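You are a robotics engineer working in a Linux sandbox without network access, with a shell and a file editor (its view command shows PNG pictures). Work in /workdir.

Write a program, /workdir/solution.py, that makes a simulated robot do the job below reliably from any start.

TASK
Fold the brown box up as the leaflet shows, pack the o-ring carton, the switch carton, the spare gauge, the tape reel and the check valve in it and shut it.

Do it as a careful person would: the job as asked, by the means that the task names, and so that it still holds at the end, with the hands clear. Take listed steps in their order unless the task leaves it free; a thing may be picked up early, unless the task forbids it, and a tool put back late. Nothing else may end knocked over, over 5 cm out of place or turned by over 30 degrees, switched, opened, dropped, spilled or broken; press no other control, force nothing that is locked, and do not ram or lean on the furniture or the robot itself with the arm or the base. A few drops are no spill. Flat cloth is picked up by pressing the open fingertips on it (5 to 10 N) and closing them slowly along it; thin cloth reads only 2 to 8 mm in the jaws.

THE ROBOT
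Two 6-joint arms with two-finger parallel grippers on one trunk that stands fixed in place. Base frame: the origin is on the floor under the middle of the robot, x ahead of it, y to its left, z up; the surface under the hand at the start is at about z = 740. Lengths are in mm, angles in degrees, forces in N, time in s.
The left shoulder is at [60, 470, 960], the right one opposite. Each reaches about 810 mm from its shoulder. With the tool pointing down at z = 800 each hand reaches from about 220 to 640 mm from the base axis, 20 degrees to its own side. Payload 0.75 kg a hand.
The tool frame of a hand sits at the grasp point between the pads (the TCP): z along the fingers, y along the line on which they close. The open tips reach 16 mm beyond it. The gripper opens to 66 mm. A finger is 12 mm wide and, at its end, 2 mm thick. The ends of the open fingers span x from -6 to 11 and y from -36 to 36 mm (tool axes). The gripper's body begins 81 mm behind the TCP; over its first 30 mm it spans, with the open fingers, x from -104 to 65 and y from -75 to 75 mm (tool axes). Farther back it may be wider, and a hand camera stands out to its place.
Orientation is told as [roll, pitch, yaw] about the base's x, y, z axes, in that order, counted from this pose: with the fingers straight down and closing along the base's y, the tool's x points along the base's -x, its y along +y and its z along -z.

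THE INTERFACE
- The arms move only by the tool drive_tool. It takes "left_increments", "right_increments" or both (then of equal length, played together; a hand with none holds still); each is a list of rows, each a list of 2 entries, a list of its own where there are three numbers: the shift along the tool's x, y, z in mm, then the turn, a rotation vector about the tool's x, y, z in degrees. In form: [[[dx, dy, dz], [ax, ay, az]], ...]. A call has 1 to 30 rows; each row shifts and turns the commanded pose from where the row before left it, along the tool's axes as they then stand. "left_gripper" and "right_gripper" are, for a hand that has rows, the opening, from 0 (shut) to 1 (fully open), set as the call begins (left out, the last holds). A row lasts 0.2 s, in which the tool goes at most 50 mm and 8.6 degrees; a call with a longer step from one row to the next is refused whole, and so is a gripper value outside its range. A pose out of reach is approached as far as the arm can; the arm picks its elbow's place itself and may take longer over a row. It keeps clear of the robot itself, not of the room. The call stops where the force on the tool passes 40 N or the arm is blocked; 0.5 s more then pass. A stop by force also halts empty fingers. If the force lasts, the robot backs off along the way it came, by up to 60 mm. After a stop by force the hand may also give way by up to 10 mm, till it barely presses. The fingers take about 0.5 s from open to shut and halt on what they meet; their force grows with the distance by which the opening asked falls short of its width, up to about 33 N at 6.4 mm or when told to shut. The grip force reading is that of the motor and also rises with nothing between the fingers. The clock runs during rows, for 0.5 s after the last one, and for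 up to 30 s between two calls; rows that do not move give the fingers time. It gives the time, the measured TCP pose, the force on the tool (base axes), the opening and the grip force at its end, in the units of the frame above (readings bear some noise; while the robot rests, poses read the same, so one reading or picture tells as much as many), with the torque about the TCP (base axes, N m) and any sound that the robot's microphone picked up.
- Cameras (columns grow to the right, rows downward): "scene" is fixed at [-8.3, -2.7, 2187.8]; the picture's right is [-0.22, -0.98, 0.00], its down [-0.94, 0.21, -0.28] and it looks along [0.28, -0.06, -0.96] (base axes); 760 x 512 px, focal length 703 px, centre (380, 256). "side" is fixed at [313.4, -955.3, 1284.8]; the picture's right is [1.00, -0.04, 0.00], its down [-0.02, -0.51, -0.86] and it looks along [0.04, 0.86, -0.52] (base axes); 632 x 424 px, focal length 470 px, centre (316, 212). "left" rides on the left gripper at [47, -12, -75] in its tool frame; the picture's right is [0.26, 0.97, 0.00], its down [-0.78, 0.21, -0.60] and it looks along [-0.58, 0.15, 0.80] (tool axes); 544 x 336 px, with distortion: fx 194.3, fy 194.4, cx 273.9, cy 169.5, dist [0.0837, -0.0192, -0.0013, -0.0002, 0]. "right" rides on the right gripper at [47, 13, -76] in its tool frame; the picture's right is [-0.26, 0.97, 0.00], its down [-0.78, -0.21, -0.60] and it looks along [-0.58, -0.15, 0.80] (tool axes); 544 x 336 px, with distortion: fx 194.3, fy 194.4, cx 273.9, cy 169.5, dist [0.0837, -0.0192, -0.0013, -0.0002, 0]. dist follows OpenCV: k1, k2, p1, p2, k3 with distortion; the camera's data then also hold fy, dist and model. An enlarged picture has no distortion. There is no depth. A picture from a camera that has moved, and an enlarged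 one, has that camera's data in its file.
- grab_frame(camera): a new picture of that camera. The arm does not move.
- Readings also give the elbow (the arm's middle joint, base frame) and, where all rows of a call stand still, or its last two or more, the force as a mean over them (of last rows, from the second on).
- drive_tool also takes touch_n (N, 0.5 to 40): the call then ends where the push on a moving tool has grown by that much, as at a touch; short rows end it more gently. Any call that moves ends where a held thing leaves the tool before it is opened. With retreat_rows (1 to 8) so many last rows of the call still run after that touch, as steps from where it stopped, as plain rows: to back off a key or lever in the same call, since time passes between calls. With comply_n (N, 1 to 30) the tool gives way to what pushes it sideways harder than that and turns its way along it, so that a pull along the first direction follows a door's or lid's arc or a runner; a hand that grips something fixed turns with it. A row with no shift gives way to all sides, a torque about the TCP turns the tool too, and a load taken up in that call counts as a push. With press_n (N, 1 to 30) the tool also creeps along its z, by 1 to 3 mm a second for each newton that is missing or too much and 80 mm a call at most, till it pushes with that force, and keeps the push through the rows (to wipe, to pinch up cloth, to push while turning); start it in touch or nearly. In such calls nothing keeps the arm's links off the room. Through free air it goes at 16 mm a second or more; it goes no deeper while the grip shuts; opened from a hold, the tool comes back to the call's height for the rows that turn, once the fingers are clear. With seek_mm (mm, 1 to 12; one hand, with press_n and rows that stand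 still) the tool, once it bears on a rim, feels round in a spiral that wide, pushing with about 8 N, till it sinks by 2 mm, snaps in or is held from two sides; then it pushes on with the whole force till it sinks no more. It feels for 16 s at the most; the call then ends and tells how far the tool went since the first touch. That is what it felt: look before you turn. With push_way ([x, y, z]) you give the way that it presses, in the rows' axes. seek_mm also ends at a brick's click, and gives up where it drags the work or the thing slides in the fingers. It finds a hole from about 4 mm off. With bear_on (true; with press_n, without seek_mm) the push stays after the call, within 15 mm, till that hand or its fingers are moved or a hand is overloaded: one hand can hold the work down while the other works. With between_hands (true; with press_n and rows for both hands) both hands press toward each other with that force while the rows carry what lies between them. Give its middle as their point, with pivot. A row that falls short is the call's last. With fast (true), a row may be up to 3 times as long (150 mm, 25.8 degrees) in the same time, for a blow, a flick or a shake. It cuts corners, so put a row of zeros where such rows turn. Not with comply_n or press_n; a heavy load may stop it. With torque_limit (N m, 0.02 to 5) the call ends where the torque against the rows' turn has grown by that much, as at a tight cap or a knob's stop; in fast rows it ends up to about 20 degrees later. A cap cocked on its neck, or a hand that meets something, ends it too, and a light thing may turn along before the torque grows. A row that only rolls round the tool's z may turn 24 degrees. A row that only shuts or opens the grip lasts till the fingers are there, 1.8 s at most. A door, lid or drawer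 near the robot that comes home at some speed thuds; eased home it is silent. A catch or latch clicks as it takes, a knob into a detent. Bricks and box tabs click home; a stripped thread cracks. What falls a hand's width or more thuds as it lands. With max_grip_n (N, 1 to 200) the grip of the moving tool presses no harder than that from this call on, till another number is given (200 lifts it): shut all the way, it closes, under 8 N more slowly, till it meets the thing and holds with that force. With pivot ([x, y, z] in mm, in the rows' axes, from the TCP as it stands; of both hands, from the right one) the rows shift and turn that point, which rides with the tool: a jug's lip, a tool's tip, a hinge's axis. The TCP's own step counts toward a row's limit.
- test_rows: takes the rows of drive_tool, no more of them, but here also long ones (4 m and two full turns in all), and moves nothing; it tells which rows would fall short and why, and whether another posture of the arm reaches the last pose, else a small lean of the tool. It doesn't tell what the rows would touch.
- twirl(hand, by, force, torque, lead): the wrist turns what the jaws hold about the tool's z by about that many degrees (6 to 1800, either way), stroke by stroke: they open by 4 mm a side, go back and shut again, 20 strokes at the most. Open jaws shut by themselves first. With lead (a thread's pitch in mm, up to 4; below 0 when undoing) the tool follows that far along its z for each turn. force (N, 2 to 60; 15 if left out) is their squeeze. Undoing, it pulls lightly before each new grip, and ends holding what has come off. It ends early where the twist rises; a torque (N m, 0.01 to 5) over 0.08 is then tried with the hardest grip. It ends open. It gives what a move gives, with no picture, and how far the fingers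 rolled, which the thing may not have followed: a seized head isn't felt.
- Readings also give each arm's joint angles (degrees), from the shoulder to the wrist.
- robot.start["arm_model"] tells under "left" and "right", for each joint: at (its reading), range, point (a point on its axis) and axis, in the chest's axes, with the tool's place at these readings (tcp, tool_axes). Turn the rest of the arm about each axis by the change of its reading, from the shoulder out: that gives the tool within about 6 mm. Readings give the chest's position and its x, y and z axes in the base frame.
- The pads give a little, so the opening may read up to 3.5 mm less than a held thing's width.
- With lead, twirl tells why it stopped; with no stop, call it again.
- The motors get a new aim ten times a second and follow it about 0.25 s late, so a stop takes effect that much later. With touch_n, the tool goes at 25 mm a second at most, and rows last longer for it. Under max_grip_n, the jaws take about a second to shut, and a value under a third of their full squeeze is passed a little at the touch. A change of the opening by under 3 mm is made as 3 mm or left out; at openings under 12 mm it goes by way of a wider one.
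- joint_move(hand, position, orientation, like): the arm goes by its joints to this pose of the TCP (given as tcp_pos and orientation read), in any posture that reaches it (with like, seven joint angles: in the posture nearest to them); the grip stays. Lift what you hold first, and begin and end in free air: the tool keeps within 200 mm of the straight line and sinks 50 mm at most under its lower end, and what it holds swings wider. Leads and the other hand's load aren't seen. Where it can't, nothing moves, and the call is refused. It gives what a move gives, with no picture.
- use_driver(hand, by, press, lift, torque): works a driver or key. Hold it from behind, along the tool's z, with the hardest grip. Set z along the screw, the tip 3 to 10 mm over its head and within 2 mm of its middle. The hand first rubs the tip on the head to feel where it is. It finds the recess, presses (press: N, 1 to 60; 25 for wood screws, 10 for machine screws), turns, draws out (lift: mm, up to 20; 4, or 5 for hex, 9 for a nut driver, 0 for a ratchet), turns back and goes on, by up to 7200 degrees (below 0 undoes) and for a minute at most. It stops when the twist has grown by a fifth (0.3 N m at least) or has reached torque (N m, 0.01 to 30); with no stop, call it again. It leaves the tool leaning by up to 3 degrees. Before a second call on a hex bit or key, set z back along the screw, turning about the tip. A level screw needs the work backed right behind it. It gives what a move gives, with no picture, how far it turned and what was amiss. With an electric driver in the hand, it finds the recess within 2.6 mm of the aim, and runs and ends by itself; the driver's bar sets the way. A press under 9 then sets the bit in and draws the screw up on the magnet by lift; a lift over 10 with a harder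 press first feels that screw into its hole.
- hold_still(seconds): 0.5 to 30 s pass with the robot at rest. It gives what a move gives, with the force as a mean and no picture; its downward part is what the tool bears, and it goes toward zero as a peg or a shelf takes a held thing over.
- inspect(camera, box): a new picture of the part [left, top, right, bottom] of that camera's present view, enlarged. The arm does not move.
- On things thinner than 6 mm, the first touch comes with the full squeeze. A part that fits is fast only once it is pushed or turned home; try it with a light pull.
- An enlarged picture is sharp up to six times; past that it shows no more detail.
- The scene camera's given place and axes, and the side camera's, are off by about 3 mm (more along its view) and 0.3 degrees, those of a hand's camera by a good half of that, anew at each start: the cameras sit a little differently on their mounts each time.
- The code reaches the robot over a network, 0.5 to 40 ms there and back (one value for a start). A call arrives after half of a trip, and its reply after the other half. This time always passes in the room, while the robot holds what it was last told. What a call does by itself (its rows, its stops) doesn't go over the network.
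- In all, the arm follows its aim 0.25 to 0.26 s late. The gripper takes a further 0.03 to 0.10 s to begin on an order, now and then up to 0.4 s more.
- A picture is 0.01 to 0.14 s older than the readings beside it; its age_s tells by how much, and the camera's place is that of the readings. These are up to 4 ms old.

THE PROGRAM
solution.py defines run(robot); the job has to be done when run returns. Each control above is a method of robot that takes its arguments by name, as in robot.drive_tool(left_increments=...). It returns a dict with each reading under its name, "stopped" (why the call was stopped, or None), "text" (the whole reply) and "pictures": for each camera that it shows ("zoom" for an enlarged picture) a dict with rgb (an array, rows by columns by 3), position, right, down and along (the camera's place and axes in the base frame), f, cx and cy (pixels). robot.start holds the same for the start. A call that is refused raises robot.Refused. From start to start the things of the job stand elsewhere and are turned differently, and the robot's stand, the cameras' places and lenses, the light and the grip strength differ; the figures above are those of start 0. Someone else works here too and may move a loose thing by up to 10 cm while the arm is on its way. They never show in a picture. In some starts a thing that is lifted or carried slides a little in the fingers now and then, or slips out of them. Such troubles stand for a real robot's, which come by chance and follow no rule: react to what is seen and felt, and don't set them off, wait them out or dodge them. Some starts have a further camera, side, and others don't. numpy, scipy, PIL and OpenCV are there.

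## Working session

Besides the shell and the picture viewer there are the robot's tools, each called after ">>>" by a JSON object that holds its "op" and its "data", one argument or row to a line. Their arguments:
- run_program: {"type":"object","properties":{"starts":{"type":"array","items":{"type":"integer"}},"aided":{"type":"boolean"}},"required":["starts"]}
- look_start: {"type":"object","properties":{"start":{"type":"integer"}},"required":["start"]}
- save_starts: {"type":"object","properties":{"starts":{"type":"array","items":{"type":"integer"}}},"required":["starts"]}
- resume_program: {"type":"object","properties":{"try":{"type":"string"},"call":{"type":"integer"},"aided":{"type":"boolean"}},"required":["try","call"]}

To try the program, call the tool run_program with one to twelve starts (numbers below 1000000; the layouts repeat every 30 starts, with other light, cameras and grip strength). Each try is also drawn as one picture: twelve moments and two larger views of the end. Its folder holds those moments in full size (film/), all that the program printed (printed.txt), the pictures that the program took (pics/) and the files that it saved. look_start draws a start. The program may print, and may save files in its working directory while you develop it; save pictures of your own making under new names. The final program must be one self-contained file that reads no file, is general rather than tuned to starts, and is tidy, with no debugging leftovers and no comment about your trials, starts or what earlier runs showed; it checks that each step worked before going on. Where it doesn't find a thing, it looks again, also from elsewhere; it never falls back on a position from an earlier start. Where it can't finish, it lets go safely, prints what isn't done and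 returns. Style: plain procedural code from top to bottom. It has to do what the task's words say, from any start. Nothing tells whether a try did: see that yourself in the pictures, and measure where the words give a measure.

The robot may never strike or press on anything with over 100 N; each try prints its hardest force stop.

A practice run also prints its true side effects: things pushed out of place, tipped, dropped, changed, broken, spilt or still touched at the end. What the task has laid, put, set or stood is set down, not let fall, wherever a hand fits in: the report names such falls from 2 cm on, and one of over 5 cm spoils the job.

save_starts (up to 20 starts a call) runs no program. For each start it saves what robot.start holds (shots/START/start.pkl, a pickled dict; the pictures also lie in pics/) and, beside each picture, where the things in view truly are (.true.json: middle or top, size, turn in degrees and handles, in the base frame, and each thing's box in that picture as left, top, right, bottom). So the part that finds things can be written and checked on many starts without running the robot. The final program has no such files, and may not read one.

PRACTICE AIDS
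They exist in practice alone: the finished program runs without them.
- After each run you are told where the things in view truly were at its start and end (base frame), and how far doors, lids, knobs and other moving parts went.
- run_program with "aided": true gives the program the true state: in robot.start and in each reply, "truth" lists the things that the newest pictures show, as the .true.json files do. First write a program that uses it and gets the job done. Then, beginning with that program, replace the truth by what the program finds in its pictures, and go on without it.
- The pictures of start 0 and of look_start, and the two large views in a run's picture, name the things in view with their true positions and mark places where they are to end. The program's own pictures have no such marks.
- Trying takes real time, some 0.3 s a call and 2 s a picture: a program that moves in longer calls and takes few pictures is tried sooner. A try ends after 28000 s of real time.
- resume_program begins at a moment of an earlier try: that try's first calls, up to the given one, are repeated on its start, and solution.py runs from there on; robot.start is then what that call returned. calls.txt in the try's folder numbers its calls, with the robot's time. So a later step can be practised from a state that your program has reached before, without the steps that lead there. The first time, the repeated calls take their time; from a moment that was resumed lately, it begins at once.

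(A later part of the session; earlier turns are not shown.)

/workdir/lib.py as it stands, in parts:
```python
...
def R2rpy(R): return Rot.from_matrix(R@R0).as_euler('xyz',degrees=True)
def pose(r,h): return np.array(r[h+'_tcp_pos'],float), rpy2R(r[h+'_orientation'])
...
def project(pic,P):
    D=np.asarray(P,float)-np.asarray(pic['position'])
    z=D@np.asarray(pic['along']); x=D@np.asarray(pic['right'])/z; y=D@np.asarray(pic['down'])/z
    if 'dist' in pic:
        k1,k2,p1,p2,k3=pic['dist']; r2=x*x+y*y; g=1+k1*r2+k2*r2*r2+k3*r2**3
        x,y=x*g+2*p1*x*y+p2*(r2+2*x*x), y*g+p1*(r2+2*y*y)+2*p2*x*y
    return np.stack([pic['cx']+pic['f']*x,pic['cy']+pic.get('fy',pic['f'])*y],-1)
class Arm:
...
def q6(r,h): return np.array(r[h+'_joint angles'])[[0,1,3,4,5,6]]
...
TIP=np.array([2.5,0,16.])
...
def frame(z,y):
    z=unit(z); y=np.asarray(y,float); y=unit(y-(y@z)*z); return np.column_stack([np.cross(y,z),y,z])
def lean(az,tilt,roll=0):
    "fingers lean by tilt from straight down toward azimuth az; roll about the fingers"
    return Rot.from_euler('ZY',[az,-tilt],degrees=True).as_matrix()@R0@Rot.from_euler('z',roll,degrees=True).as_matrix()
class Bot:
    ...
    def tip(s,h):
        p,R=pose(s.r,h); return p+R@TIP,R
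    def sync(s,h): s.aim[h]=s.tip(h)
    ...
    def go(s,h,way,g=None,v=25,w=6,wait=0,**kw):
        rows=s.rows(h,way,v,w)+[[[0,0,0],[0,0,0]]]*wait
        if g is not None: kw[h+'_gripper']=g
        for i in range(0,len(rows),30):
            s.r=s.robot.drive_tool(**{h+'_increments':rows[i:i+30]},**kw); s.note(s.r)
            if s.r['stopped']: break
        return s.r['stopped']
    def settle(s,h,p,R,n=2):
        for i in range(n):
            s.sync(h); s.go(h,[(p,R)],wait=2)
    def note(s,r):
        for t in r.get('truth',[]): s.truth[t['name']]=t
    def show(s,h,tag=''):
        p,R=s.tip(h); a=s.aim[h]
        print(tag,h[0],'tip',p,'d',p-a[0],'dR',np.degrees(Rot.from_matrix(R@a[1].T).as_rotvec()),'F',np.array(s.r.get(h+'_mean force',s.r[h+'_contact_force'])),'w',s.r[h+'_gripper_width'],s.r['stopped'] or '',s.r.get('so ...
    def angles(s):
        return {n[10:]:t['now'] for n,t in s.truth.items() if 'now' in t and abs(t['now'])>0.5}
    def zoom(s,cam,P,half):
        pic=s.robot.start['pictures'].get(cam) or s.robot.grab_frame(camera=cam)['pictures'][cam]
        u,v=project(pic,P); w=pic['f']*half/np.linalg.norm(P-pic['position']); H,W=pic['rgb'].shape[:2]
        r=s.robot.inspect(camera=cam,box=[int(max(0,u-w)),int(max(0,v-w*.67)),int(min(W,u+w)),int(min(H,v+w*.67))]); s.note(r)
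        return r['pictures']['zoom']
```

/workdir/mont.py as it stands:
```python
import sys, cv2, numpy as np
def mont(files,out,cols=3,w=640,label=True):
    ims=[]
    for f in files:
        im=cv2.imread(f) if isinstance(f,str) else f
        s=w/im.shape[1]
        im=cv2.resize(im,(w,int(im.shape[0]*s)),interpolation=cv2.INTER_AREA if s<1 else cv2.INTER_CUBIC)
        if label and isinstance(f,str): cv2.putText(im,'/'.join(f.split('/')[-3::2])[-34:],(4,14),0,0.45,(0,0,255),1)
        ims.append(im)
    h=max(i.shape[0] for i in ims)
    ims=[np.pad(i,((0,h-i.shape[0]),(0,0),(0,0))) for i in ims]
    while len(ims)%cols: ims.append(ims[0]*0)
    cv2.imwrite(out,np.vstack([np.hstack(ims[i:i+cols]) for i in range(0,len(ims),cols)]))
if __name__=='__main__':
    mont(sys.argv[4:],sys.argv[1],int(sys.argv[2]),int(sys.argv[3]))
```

```bash
cd /workdir; head -32 runs/006_start0/printed.txt; python3 - <<'E'
exec(open('lib.py').read())
out=pickle.load(open('runs/006_start0/sil.pkl','rb')); ims=[]
for k,(z,(p,R)) in enumerate(out):
    S=2.4; A,Z=np.meshgrid(np.arange(-130,100,1/S),np.arange(-250,20,1/S))
    ax=R[:,0] if k==0 else R[:,1]
    P=p-R[:,0]*2.5+A[...,None]*ax+Z[...,None]*R[:,2]
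    uv=project(z,P).astype(np.float32); im=cv2.remap(z['rgb'],uv[...,0],uv[...,1],cv2.INTER_LINEAR)[...,::-1].copy()
    im=(255*(im/255)**0.6).astype(np.uint8)
    for a in range(-120,100,20): cv2.line(im,(int((a+130)*S),0),(int((a+130)*S),999),(0,0,255) if a else (0,255,255),1); cv2.putText(im,str(a),(int((a+130)*S),12),0,.35,(255,255,255))
    for a in range(-240,20,20): cv2.line(im,(0,int((a+250)*S)),(999,int((a+250)*S)),(0,0,255) if a else (0,255,255),1); cv2.putText(im,str(a),(0,int((a+250)*S)),0,.35,(255,255,255))
    ims.append(im)
cv2.imwrite('v/a.png',np.hstack([ims[0],ims[2],ims[3]]))
E
```

```text
[-0.1 -0.6 -0.8] [ 0.1  0.8 -0.6]
 r tip [ 397.4 -248.1  831.2] d [-2.6  1.9  1.2] dR [0.4 0.4 0.4] F [-2.8 -2.4  0.6] w 0.0  
 r tip [ 401.3 -250.1  830. ] d [ 1.3 -0.1  0. ] dR [-0.  0.  0.] F [-2.5 -2.9  0.4] w 0.0  
 r tip [ 404.6 -250.9  828.7] d [ 4.6 -0.9 -1.3] dR [-0.1 -0.7 -1.5] F [ 1.  1. -0.] w 0.0  
 r tip [ 399.7 -250.9  827.2] d [-0.3 -0.9 -2.8] dR [-0.4  0.5  0.2] F [ 3.   2.6 -1.3] w 0.0  
 r tip [ 398.8 -251.1  827.6] d [-1.2 -1.1 -2.4] dR [-0.3  0.6  0.1] F [ 2.9  2.6 -1.6] w 65.7  
 r tip [ 400.1 -250.3  829.9] d [ 0.1 -0.3 -0.1] dR [-0.  -0.1  0.1] F [ 2.6  2.2 -1.2] w 65.7  
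 r tip [ 399.3 -247.6  829.9] d [-0.7  2.4 -0.1] dR [ 0.3 -0.   0.6] F [ 3.2  3.2 -1.2] w 0.0  
 r tip [ 399.9 -250.   830.6] d [-0.1  0.   0.6] dR [-0.  -0.2 -0.2] F [ 3.1  3.5 -1.2] w 0.0  
 r tip [ 561.6 -279.9  802.7] d [ 1.6  0.1 12.7] dR [ 0.9 -0.8 -0.3] F [0.9 0.8 1.2] w 0.0  
[ 19.5  35.9  85.7   4.7  42.6 -13.2]
 r tip [ 558.3 -283.2  787.2] d [-1.7 -3.2 -2.8] dR [-0.2  0.6 -0.1] F [-3.4 -1.5  0.3] w 0.0  
[0, 0, -3] r tip [ 559.7 -282.6  785.9] d [-0.3 -2.6 -1.1] dR [-0.1  0.3 -0.1] F [-3.3 -1.5  1.2] w 0.0  
[0, 0, -3] r tip [ 560.  -282.6  783.7] d [ 0.  -2.6 -0.3] dR [-0.1  0.3 -0.2] F [-3.3 -1.3  1. ] w 0.0  
[0, 0, -3] r tip [ 560.2 -282.4  780.6] d [ 0.2 -2.4 -0.4] dR [-0.1  0.3 -0.2] F [-3.3 -1.3  1. ] w 0.0  
[0, 0, -3] r tip [ 560.9 -282.2  778. ] d [ 0.9 -2.2 -0. ] dR [-0.2  0.1 -0.2] F [-2.7 -1.3  1. ] w 0.0  
[0, 0, 3] r tip [ 560.3 -282.2  777.8] d [ 0.3 -2.2 -3.2] dR [-0.1  0.3 -0.2] F [-2.4 -1.2  0.3] w 0.0  
[0, 0, 3] r tip [ 559.3 -282.5  777.7] d [-0.7 -2.5 -6.3] dR [-0.2  0.6 -0.2] F [-1.6 -0.8 -0.1] w 0.0  
[0, 0, 3] r tip [ 558.  -282.9  777.3] d [-2.  -2.9 -9.7] dR [-0.4  0.9 -0.2] F [-0.8 -0.4 -1. ] w 0.0  
[0, 0, 3] r tip [ 557.2 -283.1  777.5] d [ -2.8  -3.1 -12.5] dR [-0.5  1.2 -0.2] F [-0.6 -0.2 -1.2] w 0.0  
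[3, 0, 0] r tip [ 560.  -281.7  781. ] d [-3.  -1.7 -9. ] dR [-0.4  1.  -0.1] F [-2.  -0.8 -0.5] w 0.0  
[3, 0, 0] r tip [ 563.2 -280.6  784.2] d [-2.8 -0.6 -5.8] dR [-0.3  0.7 -0.1] F [-3.2 -1.1 -0.2] w 0.0  
[3, 0, 0] r tip [ 566.7 -279.2  787.9] d [-2.3  0.8 -2.1] dR [-0.1  0.3 -0.1] F [-4.3 -1.2  0.7] w 0.0  
[-3, 0, 0] r tip [ 567.6 -278.9  787.8] d [ 1.6  1.1 -2.2] dR [-0.   0.1 -0.1] F [1.2 0.5 0.3] w 0.0  
[-3, 0, 0] r tip [ 564.8 -280.   785. ] d [ 1.8  0.  -5. ] dR [-0.1  0.4 -0.1] F [2.9 0.9 0.3] w 0.0  
[-3, 0, 0] r tip [ 561.4 -281.2  781.4] d [ 1.4 -1.2 -8.6] dR [-0.3  0.7 -0.1] F [ 4.1  1.4 -1.1] w 0.0  
[0, 3, 0] r tip [ 560.8 -279.2  781.5] d [ 0.8 -2.2 -8.5] dR [-0.3  0.7 -0.2] F [ 2.7  0.6 -0.8] w 0.0  
[0, 3, 0] r tip [ 559.4 -276.3  781.6] d [-0.6 -2.3 -8.4] dR [-0.3  0.7 -0.3] F [-0.  -0.5 -0.8] w 0.0  
[0, -3, 0] r tip [ 559.4 -276.3  781.7] d [-0.6  0.7 -8.3] dR [-0.3  0.7 -0.3] F [ 1.1  0.7 -0.5] w 0.0  
[0, -3, 0] r tip [ 559.4 -276.8  781.5] d [-0.6  3.2 -8.5] dR [-0.3  0.7  0. ] F [ 3.5  1.3 -0.4] w 0.0  
touch r tip [ 563.6 -275.9  739.3] d [ 3.6  4.1 19.3] dR [ 0.1 -0.4  0.1] F [-1.7 -1.   5. ] w 0.0 stopped in row 16 (right hand): the force on the tool changed by as much as was asked; the commanded pose now lies on the row's line, as far along as the tool got 
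he tool's z of: [190.0, -160.0]
```

View /workdir/v/a.png

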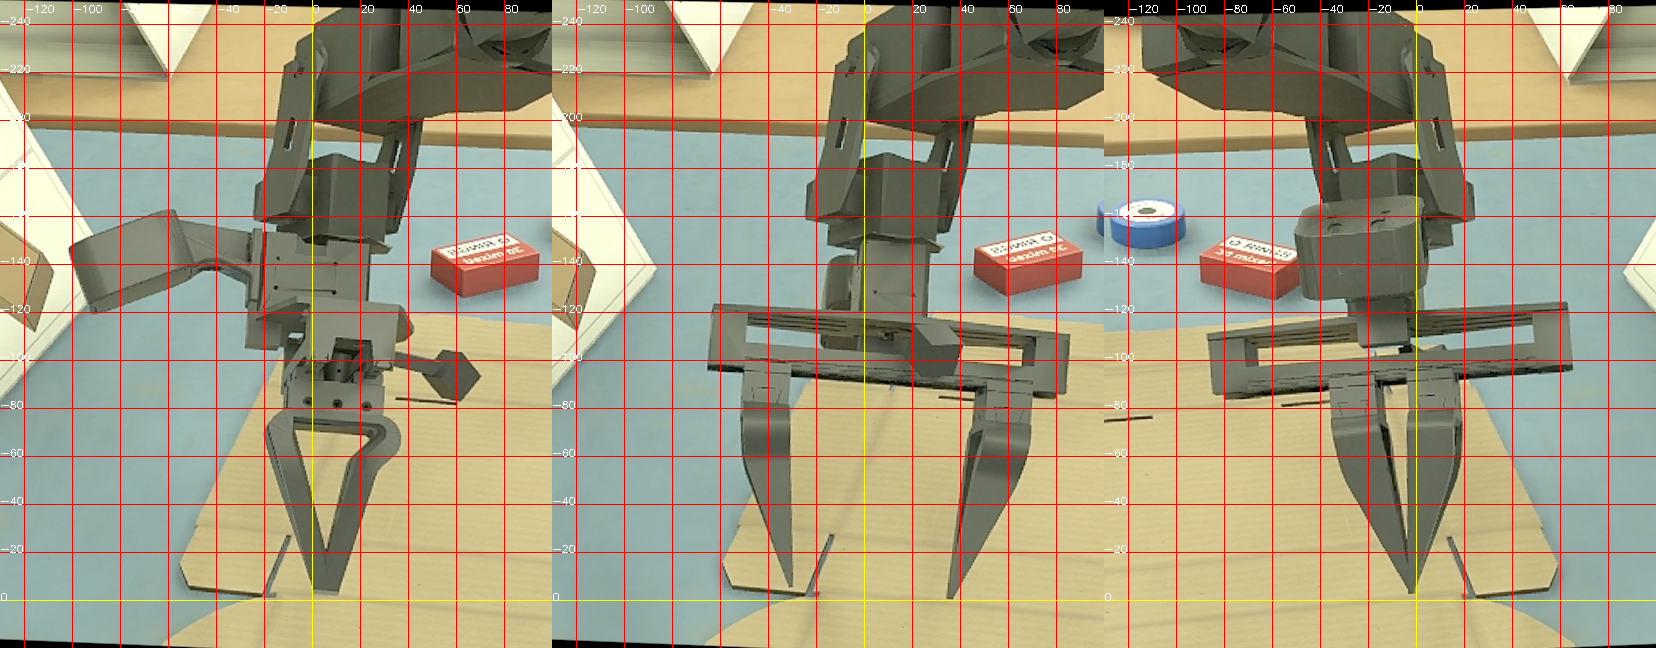

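```bash
cd /workdir
cat > solution.py <<'E'
exec(open('/workdir/lib.py').read())
def run(robot):
    b=Bot(robot); L,Rt='left','right'
    RL=lean(-45,25); PL=np.array([440,70,743.])
    b.go(L,[(PL+[0,0,150],RL),(PL+[0,0,25],RL)],g=0,wait=2); b.settle(L,PL+[0,0,25],RL,1)
    b.go(L,[(PL-[0,0,20],RL)],v=5,touch_n=3); b.show(L); b.sync(L)
    b.go(L,[(b.aim[L][0]-[0,0,12],RL)],wait=3); b.show(L)
    R=frame(lean(40,35)[:,2],[1,0,0]); P=np.array([283,0,740.])
    print(R2rpy(R))
    b.go(Rt,[(P+[0,-100,200],R),(P+[0,0,25],R)],g=0,wait=2); b.settle(Rt,P+[0,0,25],R,1); b.show(Rt)
    b.go(Rt,[(P-[0,0,20],R)],v=5,touch_n=2); b.show(Rt); b.sync(Rt)
    def st(d):
        b.go(Rt,[(b.aim[Rt][0]+d,R)],v=5,wait=2); b.show(Rt,str(d)); b.zoom('side',np.array([340,0,770.]),110); print('   ',b.angles(),b.truth['brown box']['centre'])
    st([0,0,-4]);st([20,0,0]);st([15,0,0]);st([0,0,10]);st([0,0,8]);st([0,0,8]);st([10,0,8]);st([15,0,5]);st([15,0,0]);st([-60,0,0])
    st([65,0,0]);st([15,0,0]);st([-70,0,0])
    robot.hold_still(seconds=20); st([0,0,0])
E
```

```text
(no output)
```

>>> {"op": "run_program", "data": {
  "starts": [11],
  "aided": true
}}

```text
start 11: the program ran to its end; ended at 61 s after 36 calls; force stops 0; side effects: spares box is still touched; picture: runs/007_start11/film.png
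truly, at the start (base frame, mm): brown box middle [451.0, 29.0, 741.0], turned 180.0 degrees; o-ring carton middle [356.0, 317.0, 750.0], turned 5.0 degrees; brown box inside top [451.0, 27.0, 743.0], turned 180.0 degrees; switch carton middle [476.0, -413.0, 750.0], turned 175.0 degrees; spare gauge middle [365.0, -374.0, 751.0], turned -156.0 degrees; tape reel middle [500.0, 465.0, 748.0], turned 98.0 degrees; check valve middle [576.0, -376.0, 750.0], turned -162.0 degrees; brown box right front ear middle [324.0, 142.0, 741.0], turned to -0.0 degrees (shut 90.0, open 0.0); brown box right side middle [323.0, 29.0, 741.0], turned to 0.0 degrees (shut 90.0, open 0.0); brown box front wall middle [452.0, 142.0, 741.0], turned to -0.0 degrees (shut 90.0, open 0.0); brown box right back ear middle [323.0, -83.0, 741.0], turned to 0.0 degrees (shut 90.0, open 0.0); brown box right lid wing middle [333.0, -195.0, 741.0], turned to 0.0 degrees (shut 90.0, open 0.0); brown box wall top middle [452.0, 172.0, 741.0], turned to -0.0 degrees (shut 90.0, open 0.0); brown box inner wall middle [452.0, 201.0, 741.0], turned to -0.0 degrees (shut 90.0, open 0.0); brown box back wall middle [451.0, -85.0, 741.0], turned to -0.0 degrees (shut 90.0, open 0.0); brown box lid middle [450.0, -193.0, 741.0], turned to 0.0 degrees (shut 90.0, open 0.0)
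truly, at the end (base frame, mm): brown box middle [453.0, 27.0, 741.0], turned 180.0 degrees; o-ring carton middle [356.0, 317.0, 750.0], turned 5.0 degrees; brown box inside top [453.0, 25.0, 743.0], turned 180.0 degrees; switch carton middle [476.0, -413.0, 750.0], turned 175.0 degrees; spare gauge middle [365.0, -374.0, 751.0], turned -156.0 degrees; tape reel middle [500.0, 465.0, 748.0], turned 98.0 degrees; check valve middle [576.0, -376.0, 750.0], turned -162.0 degrees; brown box front wall middle [454.0, 140.0, 741.0], turned to 0.0 degrees (shut 90.0, open 0.0); brown box wall top middle [454.0, 170.0, 742.0], turned to -0.0 degrees (shut 90.0, open 0.0); brown box right side middle [325.0, 27.0, 742.0], turned to 0.0 degrees (shut 90.0, open 0.0); brown box inner wall middle [454.0, 199.0, 742.0], turned to -0.0 degrees (shut 90.0, open 0.0); brown box right front ear middle [326.0, 140.0, 742.0], turned to 0.0 degrees (shut 90.0, open 0.0); brown box left side middle [581.0, 26.0, 742.0], turned to 0.0 degrees (shut 90.0, open 0.0); brown box left front ear middle [582.0, 138.0, 742.0], turned to 0.0 degrees (shut 90.0, open 0.0); brown box back wall middle [453.0, -87.0, 741.0], turned to 0.0 degrees (shut 90.0, open 0.0); brown box right back ear middle [325.0, -85.0, 742.0], turned to 0.0 degrees (shut 90.0, open 0.0)
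truly, parts that move: brown box right front ear turns from 90 (shut) to 0 (open) degrees: -0 at the start, -0 to -0 on the way, 0 at the end; brown box right side turns from 90 (shut) to 0 (open) degrees: 0 at the start, 0 to 0 on the way, 0 at the end; brown box front wall turns from 90 (shut) to 0 (open) degrees: -0 at the start, -0 to -0 on the way, 0 at the end; brown box right back ear turns from 90 (shut) to 0 (open) degrees: 0 at the start, 0 to 0 on the way, 0 at the end; brown box right lid wing turns from 90 (shut) to 0 (open) degrees: 0 at the start, 0 to 0 on the way, 0 at the end; brown box wall top turns from 90 (shut) to 0 (open) degrees: -0 at the start, -0 to -0 on the way, -0 at the end; brown box inner wall turns from 90 (shut) to 0 (open) degrees: -0 at the start, -0 to -0 on the way, -0 at the end; brown box back wall turns from 90 (shut) to 0 (open) degrees: -0 at the start, -0 to -0 on the way, 0 at the end
 l tip [440.1  70.2 747.6] d [ 0.1  0.2 24.6] dR [ 0.4  0.  -0.3] F [ 0.7 -0.9  2.2] w 0.0 stopped in row 6 (left hand): the force on the tool changed by as much as was asked; the commanded pose now lies on the row's line, as far along as the tool got 
 l tip [442.2  67.4 747.7] d [ 2.2 -2.8 12.1] dR [-0.6 -0.6  0.1] F [-1.8  1.4  6.4] w 0.0  
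[ 26.1  24.2 -90. ]
 r tip [286.8 -98.9 935.7] d [  3.8 -98.9 170.7] dR [-1.1  0.2  2.6] F [-0.3 -0.6 -0.4] w 0.0  
 r tip [287.5 -94.9 921.2] d [  4.5 -94.9 201.2] dR [-0.5  0.6  3.7] F [0.  1.  1.8] w 0.0  
[0, 0, -4] r tip [288.1 -95.1 920.6] d [ 0.6 -0.2  3.4] dR [-0.5  0.7  3.5] F [-0.4  1.1  1.3] w 0.0  
    {} [453.0, 27.0, 741.0]
[20, 0, 0] r tip [304.9 -99.2 912.6] d [-2.6 -4.3 -4.6] dR [-1.1  1.4  3.1] F [-2.2 -2.8 -0.2] w 0.0  
    {} [453.0, 27.0, 741.0]
[15, 0, 0] r tip [320.2 -98.8 913. ] d [-2.3 -3.9 -4.2] dR [-1.1  1.5  3.2] F [-2.1 -2.5 -0.3] w 0.0  
    {} [453.0, 27.0, 741.0]
[0, 0, 10] r tip [320.7 -98.  916.4] d [ -1.8  -3.1 -10.8] dR [-1.6  1.9  3.1] F [-0.7 -0.9 -1.6] w 0.0  
    {} [453.0, 27.0, 741.0]
[0, 0, 8] r tip [320.6 -97.7 921.7] d [ -1.8  -2.8 -13.4] dR [-1.8  2.   3.1] F [-0.2  0.3 -2.1] w 0.0  
    {} [453.0, 27.0, 741.0]
[0, 0, 8] r tip [320.8 -97.3 930.3] d [ -1.6  -2.4 -12.8] dR [-1.8  2.   3.1] F [-0.5 -0.1 -2.4] w 0.0  
    {} [453.0, 27.0, 741.0]
[10, 0, 8] r tip [330.4 -96.3 940.9] d [ -2.1  -1.4 -10.3] dR [-1.5  1.9  3.2] F [-0.9 -0.9 -1.4] w 0.0  
    {} [453.0, 27.0, 741.0]
[15, 0, 5] r tip [346.1 -96.2 951. ] d [-1.4 -1.3 -5.2] dR [-0.9  1.5  3.2] F [-2.2 -2.2 -0.6] w 0.0  
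    {} [453.0, 27.0, 741.0]
[15, 0, 0] r tip [361.  -94.7 951. ] d [-1.4  0.2 -5.2] dR [-0.9  1.6  3.1] F [-2.3 -1.9 -0.6] w 0.0  
    {} [453.0, 27.0, 741.0]
[-60, 0, 0] r tip [307.  -95.9 951. ] d [ 4.5 -1.  -5.2] dR [-1.2  1.3  3.1] F [ 2.5  2.6 -0.2] w 0.0  
    {} [453.0, 27.0, 741.0]
[65, 0, 0] r tip [366.1 -94.7 950. ] d [-1.3  0.3 -6.2] dR [-1.   1.6  3.2] F [-2.5 -2.5 -0.6] w 0.0  
    {} [453.0, 27.0, 741.0]
[15, 0, 0] r tip [380.5 -93.5 950.4] d [-1.9  1.4 -5.8] dR [-0.9  1.6  3.2] F [-2.6 -2.4 -0.6] w 0.0  
    {} [453.0, 27.0, 741.0]
[-70, 0, 0] r tip [317.2 -96.  950.5] d [ 4.7 -1.1 -5.7] dR [-1.1  1.3  3.1] F [2.2 2.9 0.2] w 0.0  
    {} [453.0, 27.0, 741.0]
[0, 0, 0] r tip [315.7 -97.3 950.3] d [ 3.2 -2.4 -5.9] dR [-1.2  1.4  3.1] F [ 0.8  1.1 -0.4] w 0.0  
    {} [453.0, 27.0, 741.0]
```

```bash
cd /workdir; head -12 runs/007_start11/calls.txt; ls runs/007_start11/film; python3 mont.py v/a.png 2 700 runs/007_start11/film/0[23]_*.png
```

```text
1 3.7 s drive_tool
2 4.8 s drive_tool
3 6.6 s drive_tool
4 7.9 s drive_tool
5 11.9 s drive_tool
6 12.6 s drive_tool
7 14.2 s drive_tool
8 14.9 s drive_tool
9 14.9 s inspect
10 16.6 s drive_tool
11 16.6 s inspect
12 18.1 s drive_tool
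00_0s.png
01_7s.png
02_7s.png
03_12s.png
04_18s.png
05_24s.png
06_24s.png
07_30s.png
08_35s.png
09_59s.png
10_59s.png
11_61s.png
```

View /workdir/v/a.png

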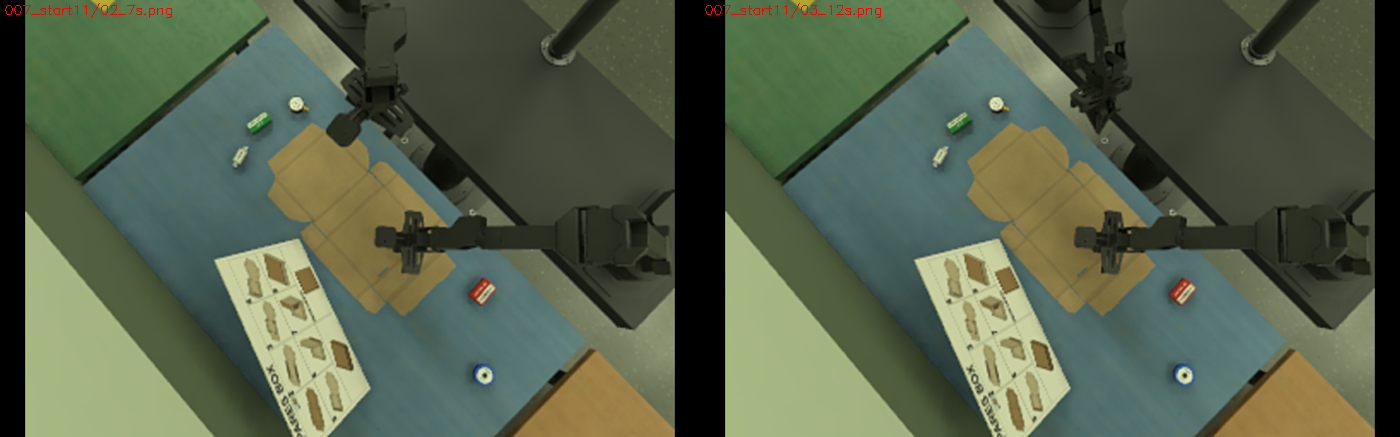

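```bash
cd /workdir; python3 - <<'E'
s=open('lib.py').read()
s=s.replace("""        for t in r.get('truth',[]): s.truth[t['name']]=t
""","""        for t in r.get('truth',[]): s.truth[t['name']]=t
        for l in r['text'].split('\\n'):
            if not l.startswith(('time_s','left_','right_','chest','left joints allow','right joints allow','taken','stopped in row')) and 'times;' not in l: print('  !!',l)
    def test(s,h,p,R):
        a=s.aim[h]; rows=s.rows(h,[(p,R)],v=1e3,w=360); s.aim[h]=a
        return s.robot.test_rows(**{h+'_increments':rows})['text']
""")
open('lib.py','w').write(s)
E
cat > solution.py <<'E'
exec(open('/workdir/lib.py').read())
def run(robot):
    b=Bot(robot); L,Rt='left','right'
    b.go(L,[([330,620,1050],lean(0,0))])
    for x,y,az,t,roll in [(283,0,40,35,None),(283,0,60,35,0),(283,0,60,20,0),(283,0,60,0,0),(320,0,60,35,0),(360,0,55,35,0),(400,0,50,35,0),(400,0,50,50,0),(400,0,50,60,0),(250,0,60,0,0),(220,0,60,0,0),(190,0,60,0,0),(250,0,90,20,0),(250,0,90,0,0),(283,0,0,20,0),(320,0,0,35,0),(400,100,55,20,0),(400,100,55,35,0),(400,200,60,45,0),(300,100,65,20,0),(300,100,90,20,0),(300,100,90,40,0),(520,0,180,20,0),(450,0,180,10,0),(220,-200,60,0,0)]:
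        R=frame(lean(az,t)[:,2],[1,0,0]) if roll is None else lean(az,t,roll)
        b.aim[Rt]=b.tip(Rt); a=b.aim[Rt]
        rows=b.rows(Rt,[([400,-200,950],R),([x,y,900],R),([x,y,742],R)],v=1e3,w=360)
        print(x,y,az,t,robot.test_rows(right_increments=rows)['text'][:330])
E
```

```text
(no output)
```

>>> {"op": "run_program", "data": {
  "starts": [11],
  "aided": true
}}

```text
start 11: the program ran to its end; ended at 5 s after 26 calls; force stops 0; side effects: none; picture: runs/008_start11/film.png
truly, at the start (base frame, mm): brown box middle [451.0, 29.0, 741.0], turned 180.0 degrees; o-ring carton middle [356.0, 317.0, 750.0], turned 5.0 degrees; brown box inside top [451.0, 27.0, 743.0], turned 180.0 degrees; switch carton middle [476.0, -413.0, 750.0], turned 175.0 degrees; spare gauge middle [365.0, -374.0, 751.0], turned -156.0 degrees; tape reel middle [500.0, 465.0, 748.0], turned 98.0 degrees; check valve middle [576.0, -376.0, 750.0], turned -162.0 degrees; brown box right front ear middle [324.0, 142.0, 741.0], turned to -0.0 degrees (shut 90.0, open 0.0); brown box right side middle [323.0, 29.0, 741.0], turned to 0.0 degrees (shut 90.0, open 0.0); brown box front wall middle [452.0, 142.0, 741.0], turned to -0.0 degrees (shut 90.0, open 0.0); brown box right back ear middle [323.0, -83.0, 741.0], turned to 0.0 degrees (shut 90.0, open 0.0); brown box right lid wing middle [333.0, -195.0, 741.0], turned to 0.0 degrees (shut 90.0, open 0.0); brown box wall top middle [452.0, 172.0, 741.0], turned to -0.0 degrees (shut 90.0, open 0.0); brown box inner wall middle [452.0, 201.0, 741.0], turned to -0.0 degrees (shut 90.0, open 0.0); brown box back wall middle [451.0, -85.0, 741.0], turned to -0.0 degrees (shut 90.0, open 0.0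); brown box lid middle [450.0, -193.0, 741.0], turned to 0.0 degrees (shut 90.0, open 0.0)
truly, at the end (base frame, mm): brown box middle [451.0, 29.0, 741.0], turned 180.0 degrees; o-ring carton middle [356.0, 317.0, 750.0], turned 5.0 degrees; brown box inside top [451.0, 27.0, 743.0], turned 180.0 degrees; switch carton middle [476.0, -413.0, 750.0], turned 175.0 degrees; spare gauge middle [365.0, -374.0, 751.0], turned -156.0 degrees; tape reel middle [500.0, 465.0, 748.0], turned 98.0 degrees; check valve middle [576.0, -376.0, 750.0], turned -162.0 degrees; brown box right back ear middle [323.0, -83.0, 741.0], turned to 0.0 degrees (shut 90.0, open 0.0); brown box right lid wing middle [333.0, -195.0, 741.0], turned to 0.0 degrees (shut 90.0, open 0.0); brown box back wall middle [451.0, -85.0, 741.0], turned to -0.0 degrees (shut 90.0, open 0.0); brown box lid middle [450.0, -193.0, 741.0], turned to 0.0 degrees (shut 90.0, open 0.0); brown box right side middle [323.0, 29.0, 741.0], turned to 0.0 degrees (shut 90.0, open 0.0); brown box lid flap middle [450.0, -296.0, 741.0], turned to 0.0 degrees (shut 90.0, open 0.0); brown box left lid wing middle [568.0, -196.0, 741.0], turned to 0.0 degrees (shut 90.0, open 0.0); brown box left back ear middle [579.0, -84.0, 741.0], turned to 0.0 degrees (shut 90.0, open 0.0); brown box right front ear middle [324.0, 142.0, 741.0], turned to -0.0 degrees (shut 90.0, open 0.0)
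truly, parts that move: brown box right front ear turns from 90 (shut) to 0 (open) degrees: -0 at the start, -0 to -0 on the way, -0 at the end; brown box right side turns from 90 (shut) to 0 (open) degrees: 0 at the start, 0 to 0 on the way, 0 at the end; brown box front wall turns from 90 (shut) to 0 (open) degrees: -0 at the start, -0 to -0 on the way, -0 at the end; brown box right back ear turns from 90 (shut) to 0 (open) degrees: 0 at the start, 0 to 0 on the way, 0 at the end; brown box right lid wing turns from 90 (shut) to 0 (open) degrees: 0 at the start, 0 to 0 on the way, 0 at the end; brown box wall top turns from 90 (shut) to 0 (open) degrees: -0 at the start, -0 to -0 on the way, -0 at the end; brown box inner wall turns from 90 (shut) to 0 (open) degrees: -0 at the start, -0 to -0 on the way, -0 at the end; brown box back wall turns from 90 (shut) to 0 (open) degrees: -0 at the start, -0 to -0 on the way, -0 at the end
283 0 40 35 right hand would fall short: row 2, 3 (row 2: joint 6 at its end (1 is at the shoulder); short by 83.0 mm and 1.0 degrees; no clear posture reaches the last pose from here; it does with the tool turned by [0.0, 14.0, 6.0] degrees about the base axes)
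283 0 60 35 every row is in reach
283 0 60 20 every row is in reach
283 0 60 0 every row is in reach
320 0 60 35 every row is in reach
360 0 55 35 every row is in reach
400 0 50 35 every row is in reach
400 0 50 50 every row is in reach
400 0 50 60 right hand would fall short: row 2, 3 (row 2: joint 4, 6 at its end (1 is at the shoulder); short by 63.0 mm and 1.0 degrees; another posture of the arm reaches the last pose)
250 0 60 0 every row is in reach
220 0 60 0 right hand would fall short: row 3 (row 3: the arm would meet the robot's body; short by 57.0 mm and 0.0 degrees; no clear posture reaches the last pose from here; it does with the tool turned by [15.0, 26.0, 1.0] degrees about the base axes)
190 0 60 0 right hand would fall short: row 3 (row 3: the arm would meet the robot's body; short by 85.0 mm and 0.0 degrees; no clear posture reaches the last pose from here)
250 0 90 20 every row is in reach
250 0 90 0 every row is in reach
283 0 0 20 every row is in reach
320 0 0 35 every row is in reach
400 100 55 20 right hand would fall short: row 2 (row 2: the arm is stretched; short by 9.0 mm and 0.0 degrees; another posture of the arm reaches the last pose)
400 100 55 35 every row is in reach
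400 200 60 45 right hand would fall short: row 2, 3 (row 2: the arm is stretched; short by 4.0 mm and 0.0 degrees; no clear posture reaches the last pose from here)
300 100 65 20 every row is in reach
300 100 90 20 every row is in reach
300 100 90 40 every row is in reach
520 0 180 20 right hand would fall short: row 2, 3 (row 2: the arm is stretched; short by 142.0 mm and 0.0 degrees; no clear posture reaches the last pose from here)
450 0 180 10 right hand would fall short: row 2, 3 (row 2: the arm is stretched; short by 63.0 mm and 0.0 degrees; no clear posture reaches the last pose from here; it does with the tool turned by [30.0, 0.0, -5.0] degrees about the base axes)
220 -200 60 0 right hand would fall short: row 3 (row 3: the arm would meet the robot's body; short by 60.0 mm and 0.0 degrees; no clear posture reaches the last pose from here; it does with the tool turned by [-8.0, 29.0, 0.0] degrees about the base axes)
```

```bash
cd /workdir; head -12 $(ls -d runs/* | tail -1)/printed.txt
```

```text
283 0 40 35 right hand would fall short: row 2, 3 (row 2: joint 6 at its end (1 is at the shoulder); short by 83.0 mm and 1.0 degrees; no clear posture reaches the last pose from here; it does with the tool turned by [0.0, 14.0, 6.0] degrees about the base axes)
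283 0 60 35 every row is in reach
283 0 60 20 every row is in reach
283 0 60 0 every row is in reach
320 0 60 35 every row is in reach
360 0 55 35 every row is in reach
400 0 50 35 every row is in reach
400 0 50 50 every row is in reach
400 0 50 60 right hand would fall short: row 2, 3 (row 2: joint 4, 6 at its end (1 is at the shoulder); short by 63.0 mm and 1.0 degrees; another posture of the arm reaches the last pose)
250 0 60 0 every row is in reach
220 0 60 0 right hand would fall short: row 3 (row 3: the arm would meet the robot's body; short by 57.0 mm and 0.0 degrees; no clear posture reaches the last pose from here; it does with the tool turned by [15.0, 26.0, 1.0] degrees about the base axes)
190 0 60 0 right hand would fall short: row 3 (row 3: the arm would meet the robot's body; short by 85.0 mm and 0.0 degrees; no clear posture reaches the last pose from here)
```

```bash
cd /workdir
cat >> lib.py <<'E'
SH={'left':np.array([60,470,960.]),'right':np.array([60,-470,960.])}
def wrap(a): return (a+180)%360-180
def ik(h,p,R):
    "joint angles (deg) for TCP pose, elbow up and wrist pitch positive"
    sg=-1 if h=='left' else 1
    w=p-200*R[:,2]-SH[h]; az=np.arctan2(w[1],w[0]); r=np.hypot(w[0],w[1]); d=np.hypot(r,w[2])
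    a,b,off=np.hypot(300,59.5),300.,np.arctan2(59.5,300)
    e=np.arccos(np.clip((d*d-a*a-b*b)/(2*a*b),-1,1))
    q2=np.arctan2(r,w[2])-np.arctan2(b*np.sin(e),a+b*np.cos(e))-off; q3=e+off
    M=Rot.from_euler('ZY',[az,q2+q3]).as_matrix().T@R
    q5=np.arccos(np.clip(M[2,2],-1,1)); q4=np.arctan2(M[1,2],M[0,2]); q6=np.arctan2(M[2,1],-M[2,0])
    return np.degrees([sg*az,q2,q3,sg*q4,q5,sg*q6]),d
def fk(h,q):
    sg=-1 if h=='left' else 1; q=np.radians(q)
    A=Rot.from_euler('ZY',[sg*q[0],q[1]]).as_matrix(); B=Rot.from_euler('ZY',[sg*q[0],q[1]+q[2]]).as_matrix()
    R=B@Rot.from_euler('ZYZ',[sg*q[3],q[4],sg*q[5]]).as_matrix()
    return SH[h]+A@[59.5,0,300]+300*B[:,2]+200*R[:,2],R
def jway(h,a,b,n=12):
    qa=ik(h,a[0]-a[1]@TIP,a[1])[0]; qb=ik(h,b[0]-b[1]@TIP,b[1])[0]; out=[]
    for t in np.linspace(0,1,n+1)[1:-1]:
        p,R=fk(h,qa+t*(qb-qa)); out.append((p+R@TIP,R))
    return out+[b]
E
python3 - <<'E'
exec(open('lib.py').read())
t=pickle.load(open(f'shots/3/start.pkl','rb'))
for h in SH:
    print(ik(h,*pose(t,h)),q6(t,h),fk(h,q6(t,h))[0],pose(t,h)[0])
    a=Arm(t['arm_model'][h]); q=np.array([30,20,70,35,50,-60]); print(a.fk(q)[0],fk(h,q)[0],ik(h,*fk(h,q)))
for az in (40,50,60):
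  for s in (1,-1):
    R=frame(lean(az,35)[:,2],[s,0,0]); print(az,s,ik('right',np.array([283,0,756.]),R),ik('right',np.array([283,0,820.]),R))
E
python3 - <<'E'
s=open('/workdir/solution.py').read()
open('/workdir/solution.py','w').write('''exec(open('/workdir/lib.py').read())
def run(robot):
    b=Bot(robot); L,Rt='left','right'
    RL=lean(-45,25); PL=np.array([440,70,743.])
    b.go(L,[(PL+[0,0,150],RL),(PL+[0,0,25],RL)],g=0,wait=2); b.settle(L,PL+[0,0,25],RL,1)
    b.go(L,[(PL-[0,0,20],RL)],v=5,touch_n=3); b.sync(L)
    b.go(L,[(b.aim[L][0]-[0,0,12],RL)],wait=3); b.show(L)
    R=frame(lean(30,35)[:,2],[1,0,0]); P=np.array([283,0,740.])
    b.go(Rt,jway(Rt,b.aim[Rt],(P+[20,0,90],R))+[(P+[0,0,25],R)],g=0,wait=2); b.settle(Rt,P+[0,0,25],R,1); b.show(Rt)
    b.go(Rt,[(P-[0,0,20],R)],v=5,touch_n=2); b.show(Rt); b.sync(Rt)
    def st(d):
        b.go(Rt,[(b.aim[Rt][0]+d,R)],v=5,wait=2); b.show(Rt,str(d)); b.zoom('side',np.array([340,0,770.]),110); print('   ',b.angles(),b.truth['brown box']['centre'])
    st([0,0,-4]);st([20,0,0]);st([15,0,0]);st([0,0,10]);st([0,0,8]);st([0,0,8]);st([10,0,8]);st([15,0,5]);st([15,0,0]);st([-60,0,0])
    st([65,0,0]);st([15,0,0]);st([-70,0,0])
    robot.hold_still(seconds=20); st([0,0,0])
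''')
E
```

```text
(array([52.9, 21.3, 71.3, -0. , 88.7, 52.6]), np.float64(524.4223058058825)) [52.9 21.3 71.4  0.  88.6 52.6] [ 337.2  103.5 1003.8] [ 337.4  103.7 1004. ]
[ 524.5  100.5 1096.2] [ 524.5  100.4 1096.1] (array([ 30.,  20.,  70.,  35.,  50., -60.]), np.float64(527.873945521729))
(array([50.7,  9.8, 79.2, -0. , 92.1, 50.3]), np.float64(502.38348455575505)) [50.8  9.9 79.2  0.  92.1 50.4] [ 316.6 -155.4 1050.1] [ 316.9 -155.8 1050.6]
[ 524.5 -100.4 1096.3] [ 524.5 -100.4 1096.1] (array([ 30.,  20.,  70.,  35.,  50., -60.]), np.float64(527.873945521729))
40 1 (array([  71.2,   38.8,  103.3,  -68.6,   18.6, -130.4]), np.float64(420.5897479481451)) (array([  71.2,   29.9,  103.6,  -49.2,   23.1, -151.1]), np.float64(419.3447608029489))
40 -1 (array([ 71.2,  38.8, 103.3, -68.6,  18.6,  49.6]), np.float64(420.5897479481451)) (array([ 71.2,  29.9, 103.6, -49.2,  23.1,  28.9]), np.float64(419.3447608029489))
50 1 (array([  68.7,   37.8,  105.5,  -73.7,   11. , -125.6]), np.float64(412.2024395971066)) (array([  68.7,   28.8,  105.8,  -42.2,   15.8, -157.9]), np.float64(410.9320424882982))
50 -1 (array([ 68.7,  37.8, 105.5, -73.7,  11. ,  54.4]), np.float64(412.2024395971066)) (array([ 68.7,  28.8, 105.8, -42.2,  15.8,  22.1]), np.float64(410.9320424882982))
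60 1 (array([  65.9,   37.4,  106.6,  -70.4,    3.6, -130.1]), np.float64(407.96459690154074)) (array([ 65.9,  28.2, 106.9, -18.8,  10.6, 178. ]), np.float64(406.68096176097896))
60 -1 (array([ 65.9,  37.4, 106.6, -70.4,   3.6,  49.9]), np.float64(407.96459690154074)) (array([ 65.9,  28.2, 106.9, -18.8,  10.6,  -2. ]), np.float64(406.68096176097896))
```

>>> {"op": "run_program", "data": {
  "starts": [11],
  "aided": true
}}

```text
start 11: the program ran to its end; ended at 67 s after 37 calls; force stops 0; side effects: spares box is still touched; picture: runs/009_start11/film.png
truly, at the start (base frame, mm): brown box middle [451.0, 29.0, 741.0], turned 180.0 degrees; o-ring carton middle [356.0, 317.0, 750.0], turned 5.0 degrees; brown box inside top [451.0, 27.0, 743.0], turned 180.0 degrees; switch carton middle [476.0, -413.0, 750.0], turned 175.0 degrees; spare gauge middle [365.0, -374.0, 751.0], turned -156.0 degrees; tape reel middle [500.0, 465.0, 748.0], turned 98.0 degrees; check valve middle [576.0, -376.0, 750.0], turned -162.0 degrees; brown box right front ear middle [324.0, 142.0, 741.0], turned to -0.0 degrees (shut 90.0, open 0.0); brown box right side middle [323.0, 29.0, 741.0], turned to 0.0 degrees (shut 90.0, open 0.0); brown box front wall middle [452.0, 142.0, 741.0], turned to -0.0 degrees (shut 90.0, open 0.0); brown box right back ear middle [323.0, -83.0, 741.0], turned to 0.0 degrees (shut 90.0, open 0.0); brown box right lid wing middle [333.0, -195.0, 741.0], turned to 0.0 degrees (shut 90.0, open 0.0); brown box wall top middle [452.0, 172.0, 741.0], turned to -0.0 degrees (shut 90.0, open 0.0); brown box inner wall middle [452.0, 201.0, 741.0], turned to -0.0 degrees (shut 90.0, open 0.0); brown box back wall middle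 [451.0, -85.0, 741.0], turned to -0.0 degrees (shut 90.0, open 0.0); brown box lid middle [450.0, -193.0, 741.0], turned to 0.0 degrees (shut 90.0, open 0.0)
truly, at the end (base frame, mm): brown box middle [455.0, 25.0, 741.0], turned 180.0 degrees; o-ring carton middle [356.0, 317.0, 750.0], turned 5.0 degrees; brown box inside top [455.0, 23.0, 743.0], turned 180.0 degrees; switch carton middle [476.0, -413.0, 750.0], turned 175.0 degrees; spare gauge middle [365.0, -374.0, 751.0], turned -156.0 degrees; tape reel middle [500.0, 465.0, 748.0], turned 98.0 degrees; check valve middle [576.0, -376.0, 750.0], turned -162.0 degrees; brown box front wall middle [456.0, 138.0, 741.0], turned to 0.0 degrees (shut 90.0, open 0.0); brown box wall top middle [456.0, 168.0, 742.0], turned to -0.0 degrees (shut 90.0, open 0.0); brown box right side middle [327.0, 26.0, 742.0], turned to 0.0 degrees (shut 90.0, open 0.0); brown box right back ear middle [326.0, -86.0, 742.0], turned to 0.0 degrees (shut 90.0, open 0.0); brown box inner wall middle [456.0, 198.0, 742.0], turned to -0.0 degrees (shut 90.0, open 0.0); brown box right front ear middle [328.0, 139.0, 742.0], turned to 0.0 degrees (shut 90.0, open 0.0); brown box left side middle [583.0, 24.0, 742.0], turned to 0.0 degrees (shut 90.0, open 0.0); brown box left front ear middle [584.0, 137.0, 742.0], turned to 0.0 degrees (shut 90.0, open 0.0); brown box back wall middle [454.0, -88.0, 741.0], turned to 0.0 degrees (shut 90.0, open 0.0)
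truly, parts that move: brown box right front ear turns from 90 (shut) to 0 (open) degrees: -0 at the start, -0 to -0 on the way, 0 at the end; brown box right side turns from 90 (shut) to 0 (open) degrees: 0 at the start, 0 to 0 on the way, 0 at the end; brown box front wall turns from 90 (shut) to 0 (open) degrees: -0 at the start, -0 to -0 on the way, 0 at the end; brown box right back ear turns from 90 (shut) to 0 (open) degrees: 0 at the start, 0 to 0 on the way, 0 at the end; brown box right lid wing turns from 90 (shut) to 0 (open) degrees: 0 at the start, 0 to 0 on the way, 0 at the end; brown box wall top turns from 90 (shut) to 0 (open) degrees: -0 at the start, -0 to -0 on the way, -0 at the end; brown box inner wall turns from 90 (shut) to 0 (open) degrees: -0 at the start, -0 to -0 on the way, -0 at the end; brown box back wall turns from 90 (shut) to 0 (open) degrees: -0 at the start, -0 to -0 on the way, 0 at the end
hort by 21.0 mm and 0.0 degrees)
  !! right hand out of reach, approached as far as the arm can: row 1 (row 1: the arm would meet the robot's body; short by 15.0 mm and 0.0 degrees)
 r tip [294.    3.4 791.6] d [11.   3.4 26.6] dR [ 0.4 -0.7 -0. ] F [1.  0.9 1.6] w 0.0  
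  !! right hand out of reach, approached as far as the arm can: row 1 (row 1: the arm would meet the robot's body; short by 5.0 mm and 0.0 degrees)
 r tip [293.9   3.3 791.5] d [10.9  3.3 71.5] dR [ 0.3 -0.7 -0. ] F [0.3 0.8 1.7] w 0.0  
  !! right hand out of reach, approached as far as the arm can: row 1 (row 1: the arm would meet the robot's body; short by 4.0 mm and 1.0 degrees)
[0, 0, -4] r tip [293.9   3.2 791.3] d [ 0.  -0.1  3.8] dR [ 0.3 -0.7 -0. ] F [0.2 0.8 0.9] w 0.0  
    {} [454.0, 26.0, 741.0]
[20, 0, 0] r tip [309.1  -0.4 787. ] d [-4.8 -3.7 -0.4] dR [-0.2 -0.3  0.1] F [-1.3 -2.9  1.2] w 0.0  
    {} [454.0, 26.0, 741.0]
[15, 0, 0] r tip [323.2  -0.  786.4] d [-5.7 -3.3 -1. ] dR [-0.3 -0.3  0.1] F [-1.4 -3.5  1. ] w 0.0  
    {} [454.0, 26.0, 741.0]
[0, 0, 10] r tip [321.7  -2.4 784.5] d [ -7.2  -5.7 -12.9] dR [-1.3  0.3  0.2] F [-0.3 -0.9 -1.9] w 0.0  
    {} [454.0, 26.0, 741.0]
[0, 0, 8] r tip [321.6  -2.6 793.1] d [ -7.3  -5.9 -12.3] dR [-1.4  0.3  0.2] F [-0.2 -0.3 -1.9] w 0.0  
    {} [454.0, 26.0, 741.0]
[0, 0, 8] r tip [321.9  -2.5 801.8] d [ -7.   -5.8 -11.6] dR [-1.3  0.3  0.2] F [-0.4 -0.5 -2.2] w 0.0  
    {} [454.0, 26.0, 741.0]
[10, 0, 8] r tip [331.7  -2.9 809.2] d [ -7.2  -6.2 -12.2] dR [-1.3  0.4  0.1] F [-0.5 -0.7 -1.7] w 0.0  
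    {} [454.0, 26.0, 741.0]
[15, 0, 5] r tip [346.2  -1.  817.6] d [-7.7 -4.3 -8.9] dR [-0.9  0.3  0.2] F [-1.1 -1.6 -1.1] w 0.0  
    {} [454.0, 26.0, 741.0]
[15, 0, 0] r tip [361.9   0.4 825.6] d [-7.  -2.9 -0.9] dR [-0.3 -0.1  0.2] F [-2.  -3.4  0.9] w 0.0  
    {} [454.0, 26.0, 741.0]
[-60, 0, 0] r tip [308.1   0.4 818.9] d [-0.8 -2.9 -7.6] dR [-0.7 -0.1  0.1] F [ 1.5  3.7 -1.9] w 0.0  
    {} [454.0, 25.0, 741.0]
[65, 0, 0] r tip [367.5  -0.  824.9] d [-6.4 -3.3 -1.6] dR [-0.3 -0.   0.1] F [-2.1 -3.5  0.8] w 0.0  
    {} [454.0, 25.0, 741.0]
[15, 0, 0] r tip [381.7   0.6 825.9] d [-7.2 -2.7 -0.6] dR [-0.3 -0.   0.1] F [-2.2 -3.7  1.1] w 0.0  
    {} [454.0, 25.0, 741.0]
[-70, 0, 0] r tip [318.4   0.3 818.8] d [-0.5 -3.  -7.7] dR [-0.7 -0.1 -0. ] F [ 1.8  3.4 -1.8] w 0.0  
    {} [455.0, 25.0, 741.0]
[0, 0, 0] r tip [316.8  -0.5 820.2] d [-2.1 -3.8 -6.3] dR [-0.7 -0.1  0.1] F [ 1.   1.7 -1.1] w 0.0  
    {} [455.0, 25.0, 741.0]
```

```bash
cd /workdir; cat > solution.py <<'E'
exec(open('/workdir/lib.py').read())
def run(robot):
    b=Bot(robot); L,Rt='left','right'
    RL=lean(-55,30); PL=np.array([470,90,743.])
    b.go(L,[(PL+[0,0,150],RL),(PL+[0,0,25],RL)],g=0,wait=2); b.settle(L,PL+[0,0,25],RL,1)
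    b.go(L,[(PL-[0,0,20],RL)],v=5,touch_n=3); b.sync(L)
    b.go(L,[(b.aim[L][0]-[0,0,12],RL)],wait=3); b.show(L)
    R=frame([0.25,0.25,-1],[-1,0,0]); P=np.array([283,-20,740.])+33*np.array([-R[0,1],-R[1,1],-R[2,1]])
    b.go(Rt,jway(Rt,b.aim[Rt],(P+[20,0,90],R))+[(P+[0,0,25],R)],g=1,wait=2); b.settle(Rt,P+[0,0,25],R,1); b.show(Rt)
    b.go(Rt,[(P-[0,0,20],R)],v=5,touch_n=2); b.show(Rt); b.sync(Rt)
    def st(d):
        b.go(Rt,[(b.aim[Rt][0]+d,R)],v=5,wait=2); b.show(Rt,str(d)); b.zoom('side',np.array([340,0,770.]),110); print('   ',b.angles(),b.truth['brown box']['centre'])
    st([0,0,-4]);st([20,0,0]);st([15,0,0]);st([0,0,10]);st([0,0,8]);st([0,0,8]);st([10,0,8]);st([15,0,5]);st([15,0,0]);st([-40,0,0])
    st([45,0,0]);st([15,0,0]);st([-50,0,0])
    robot.hold_still(seconds=20); st([0,0,0])
E
```

```text
(no output)
```

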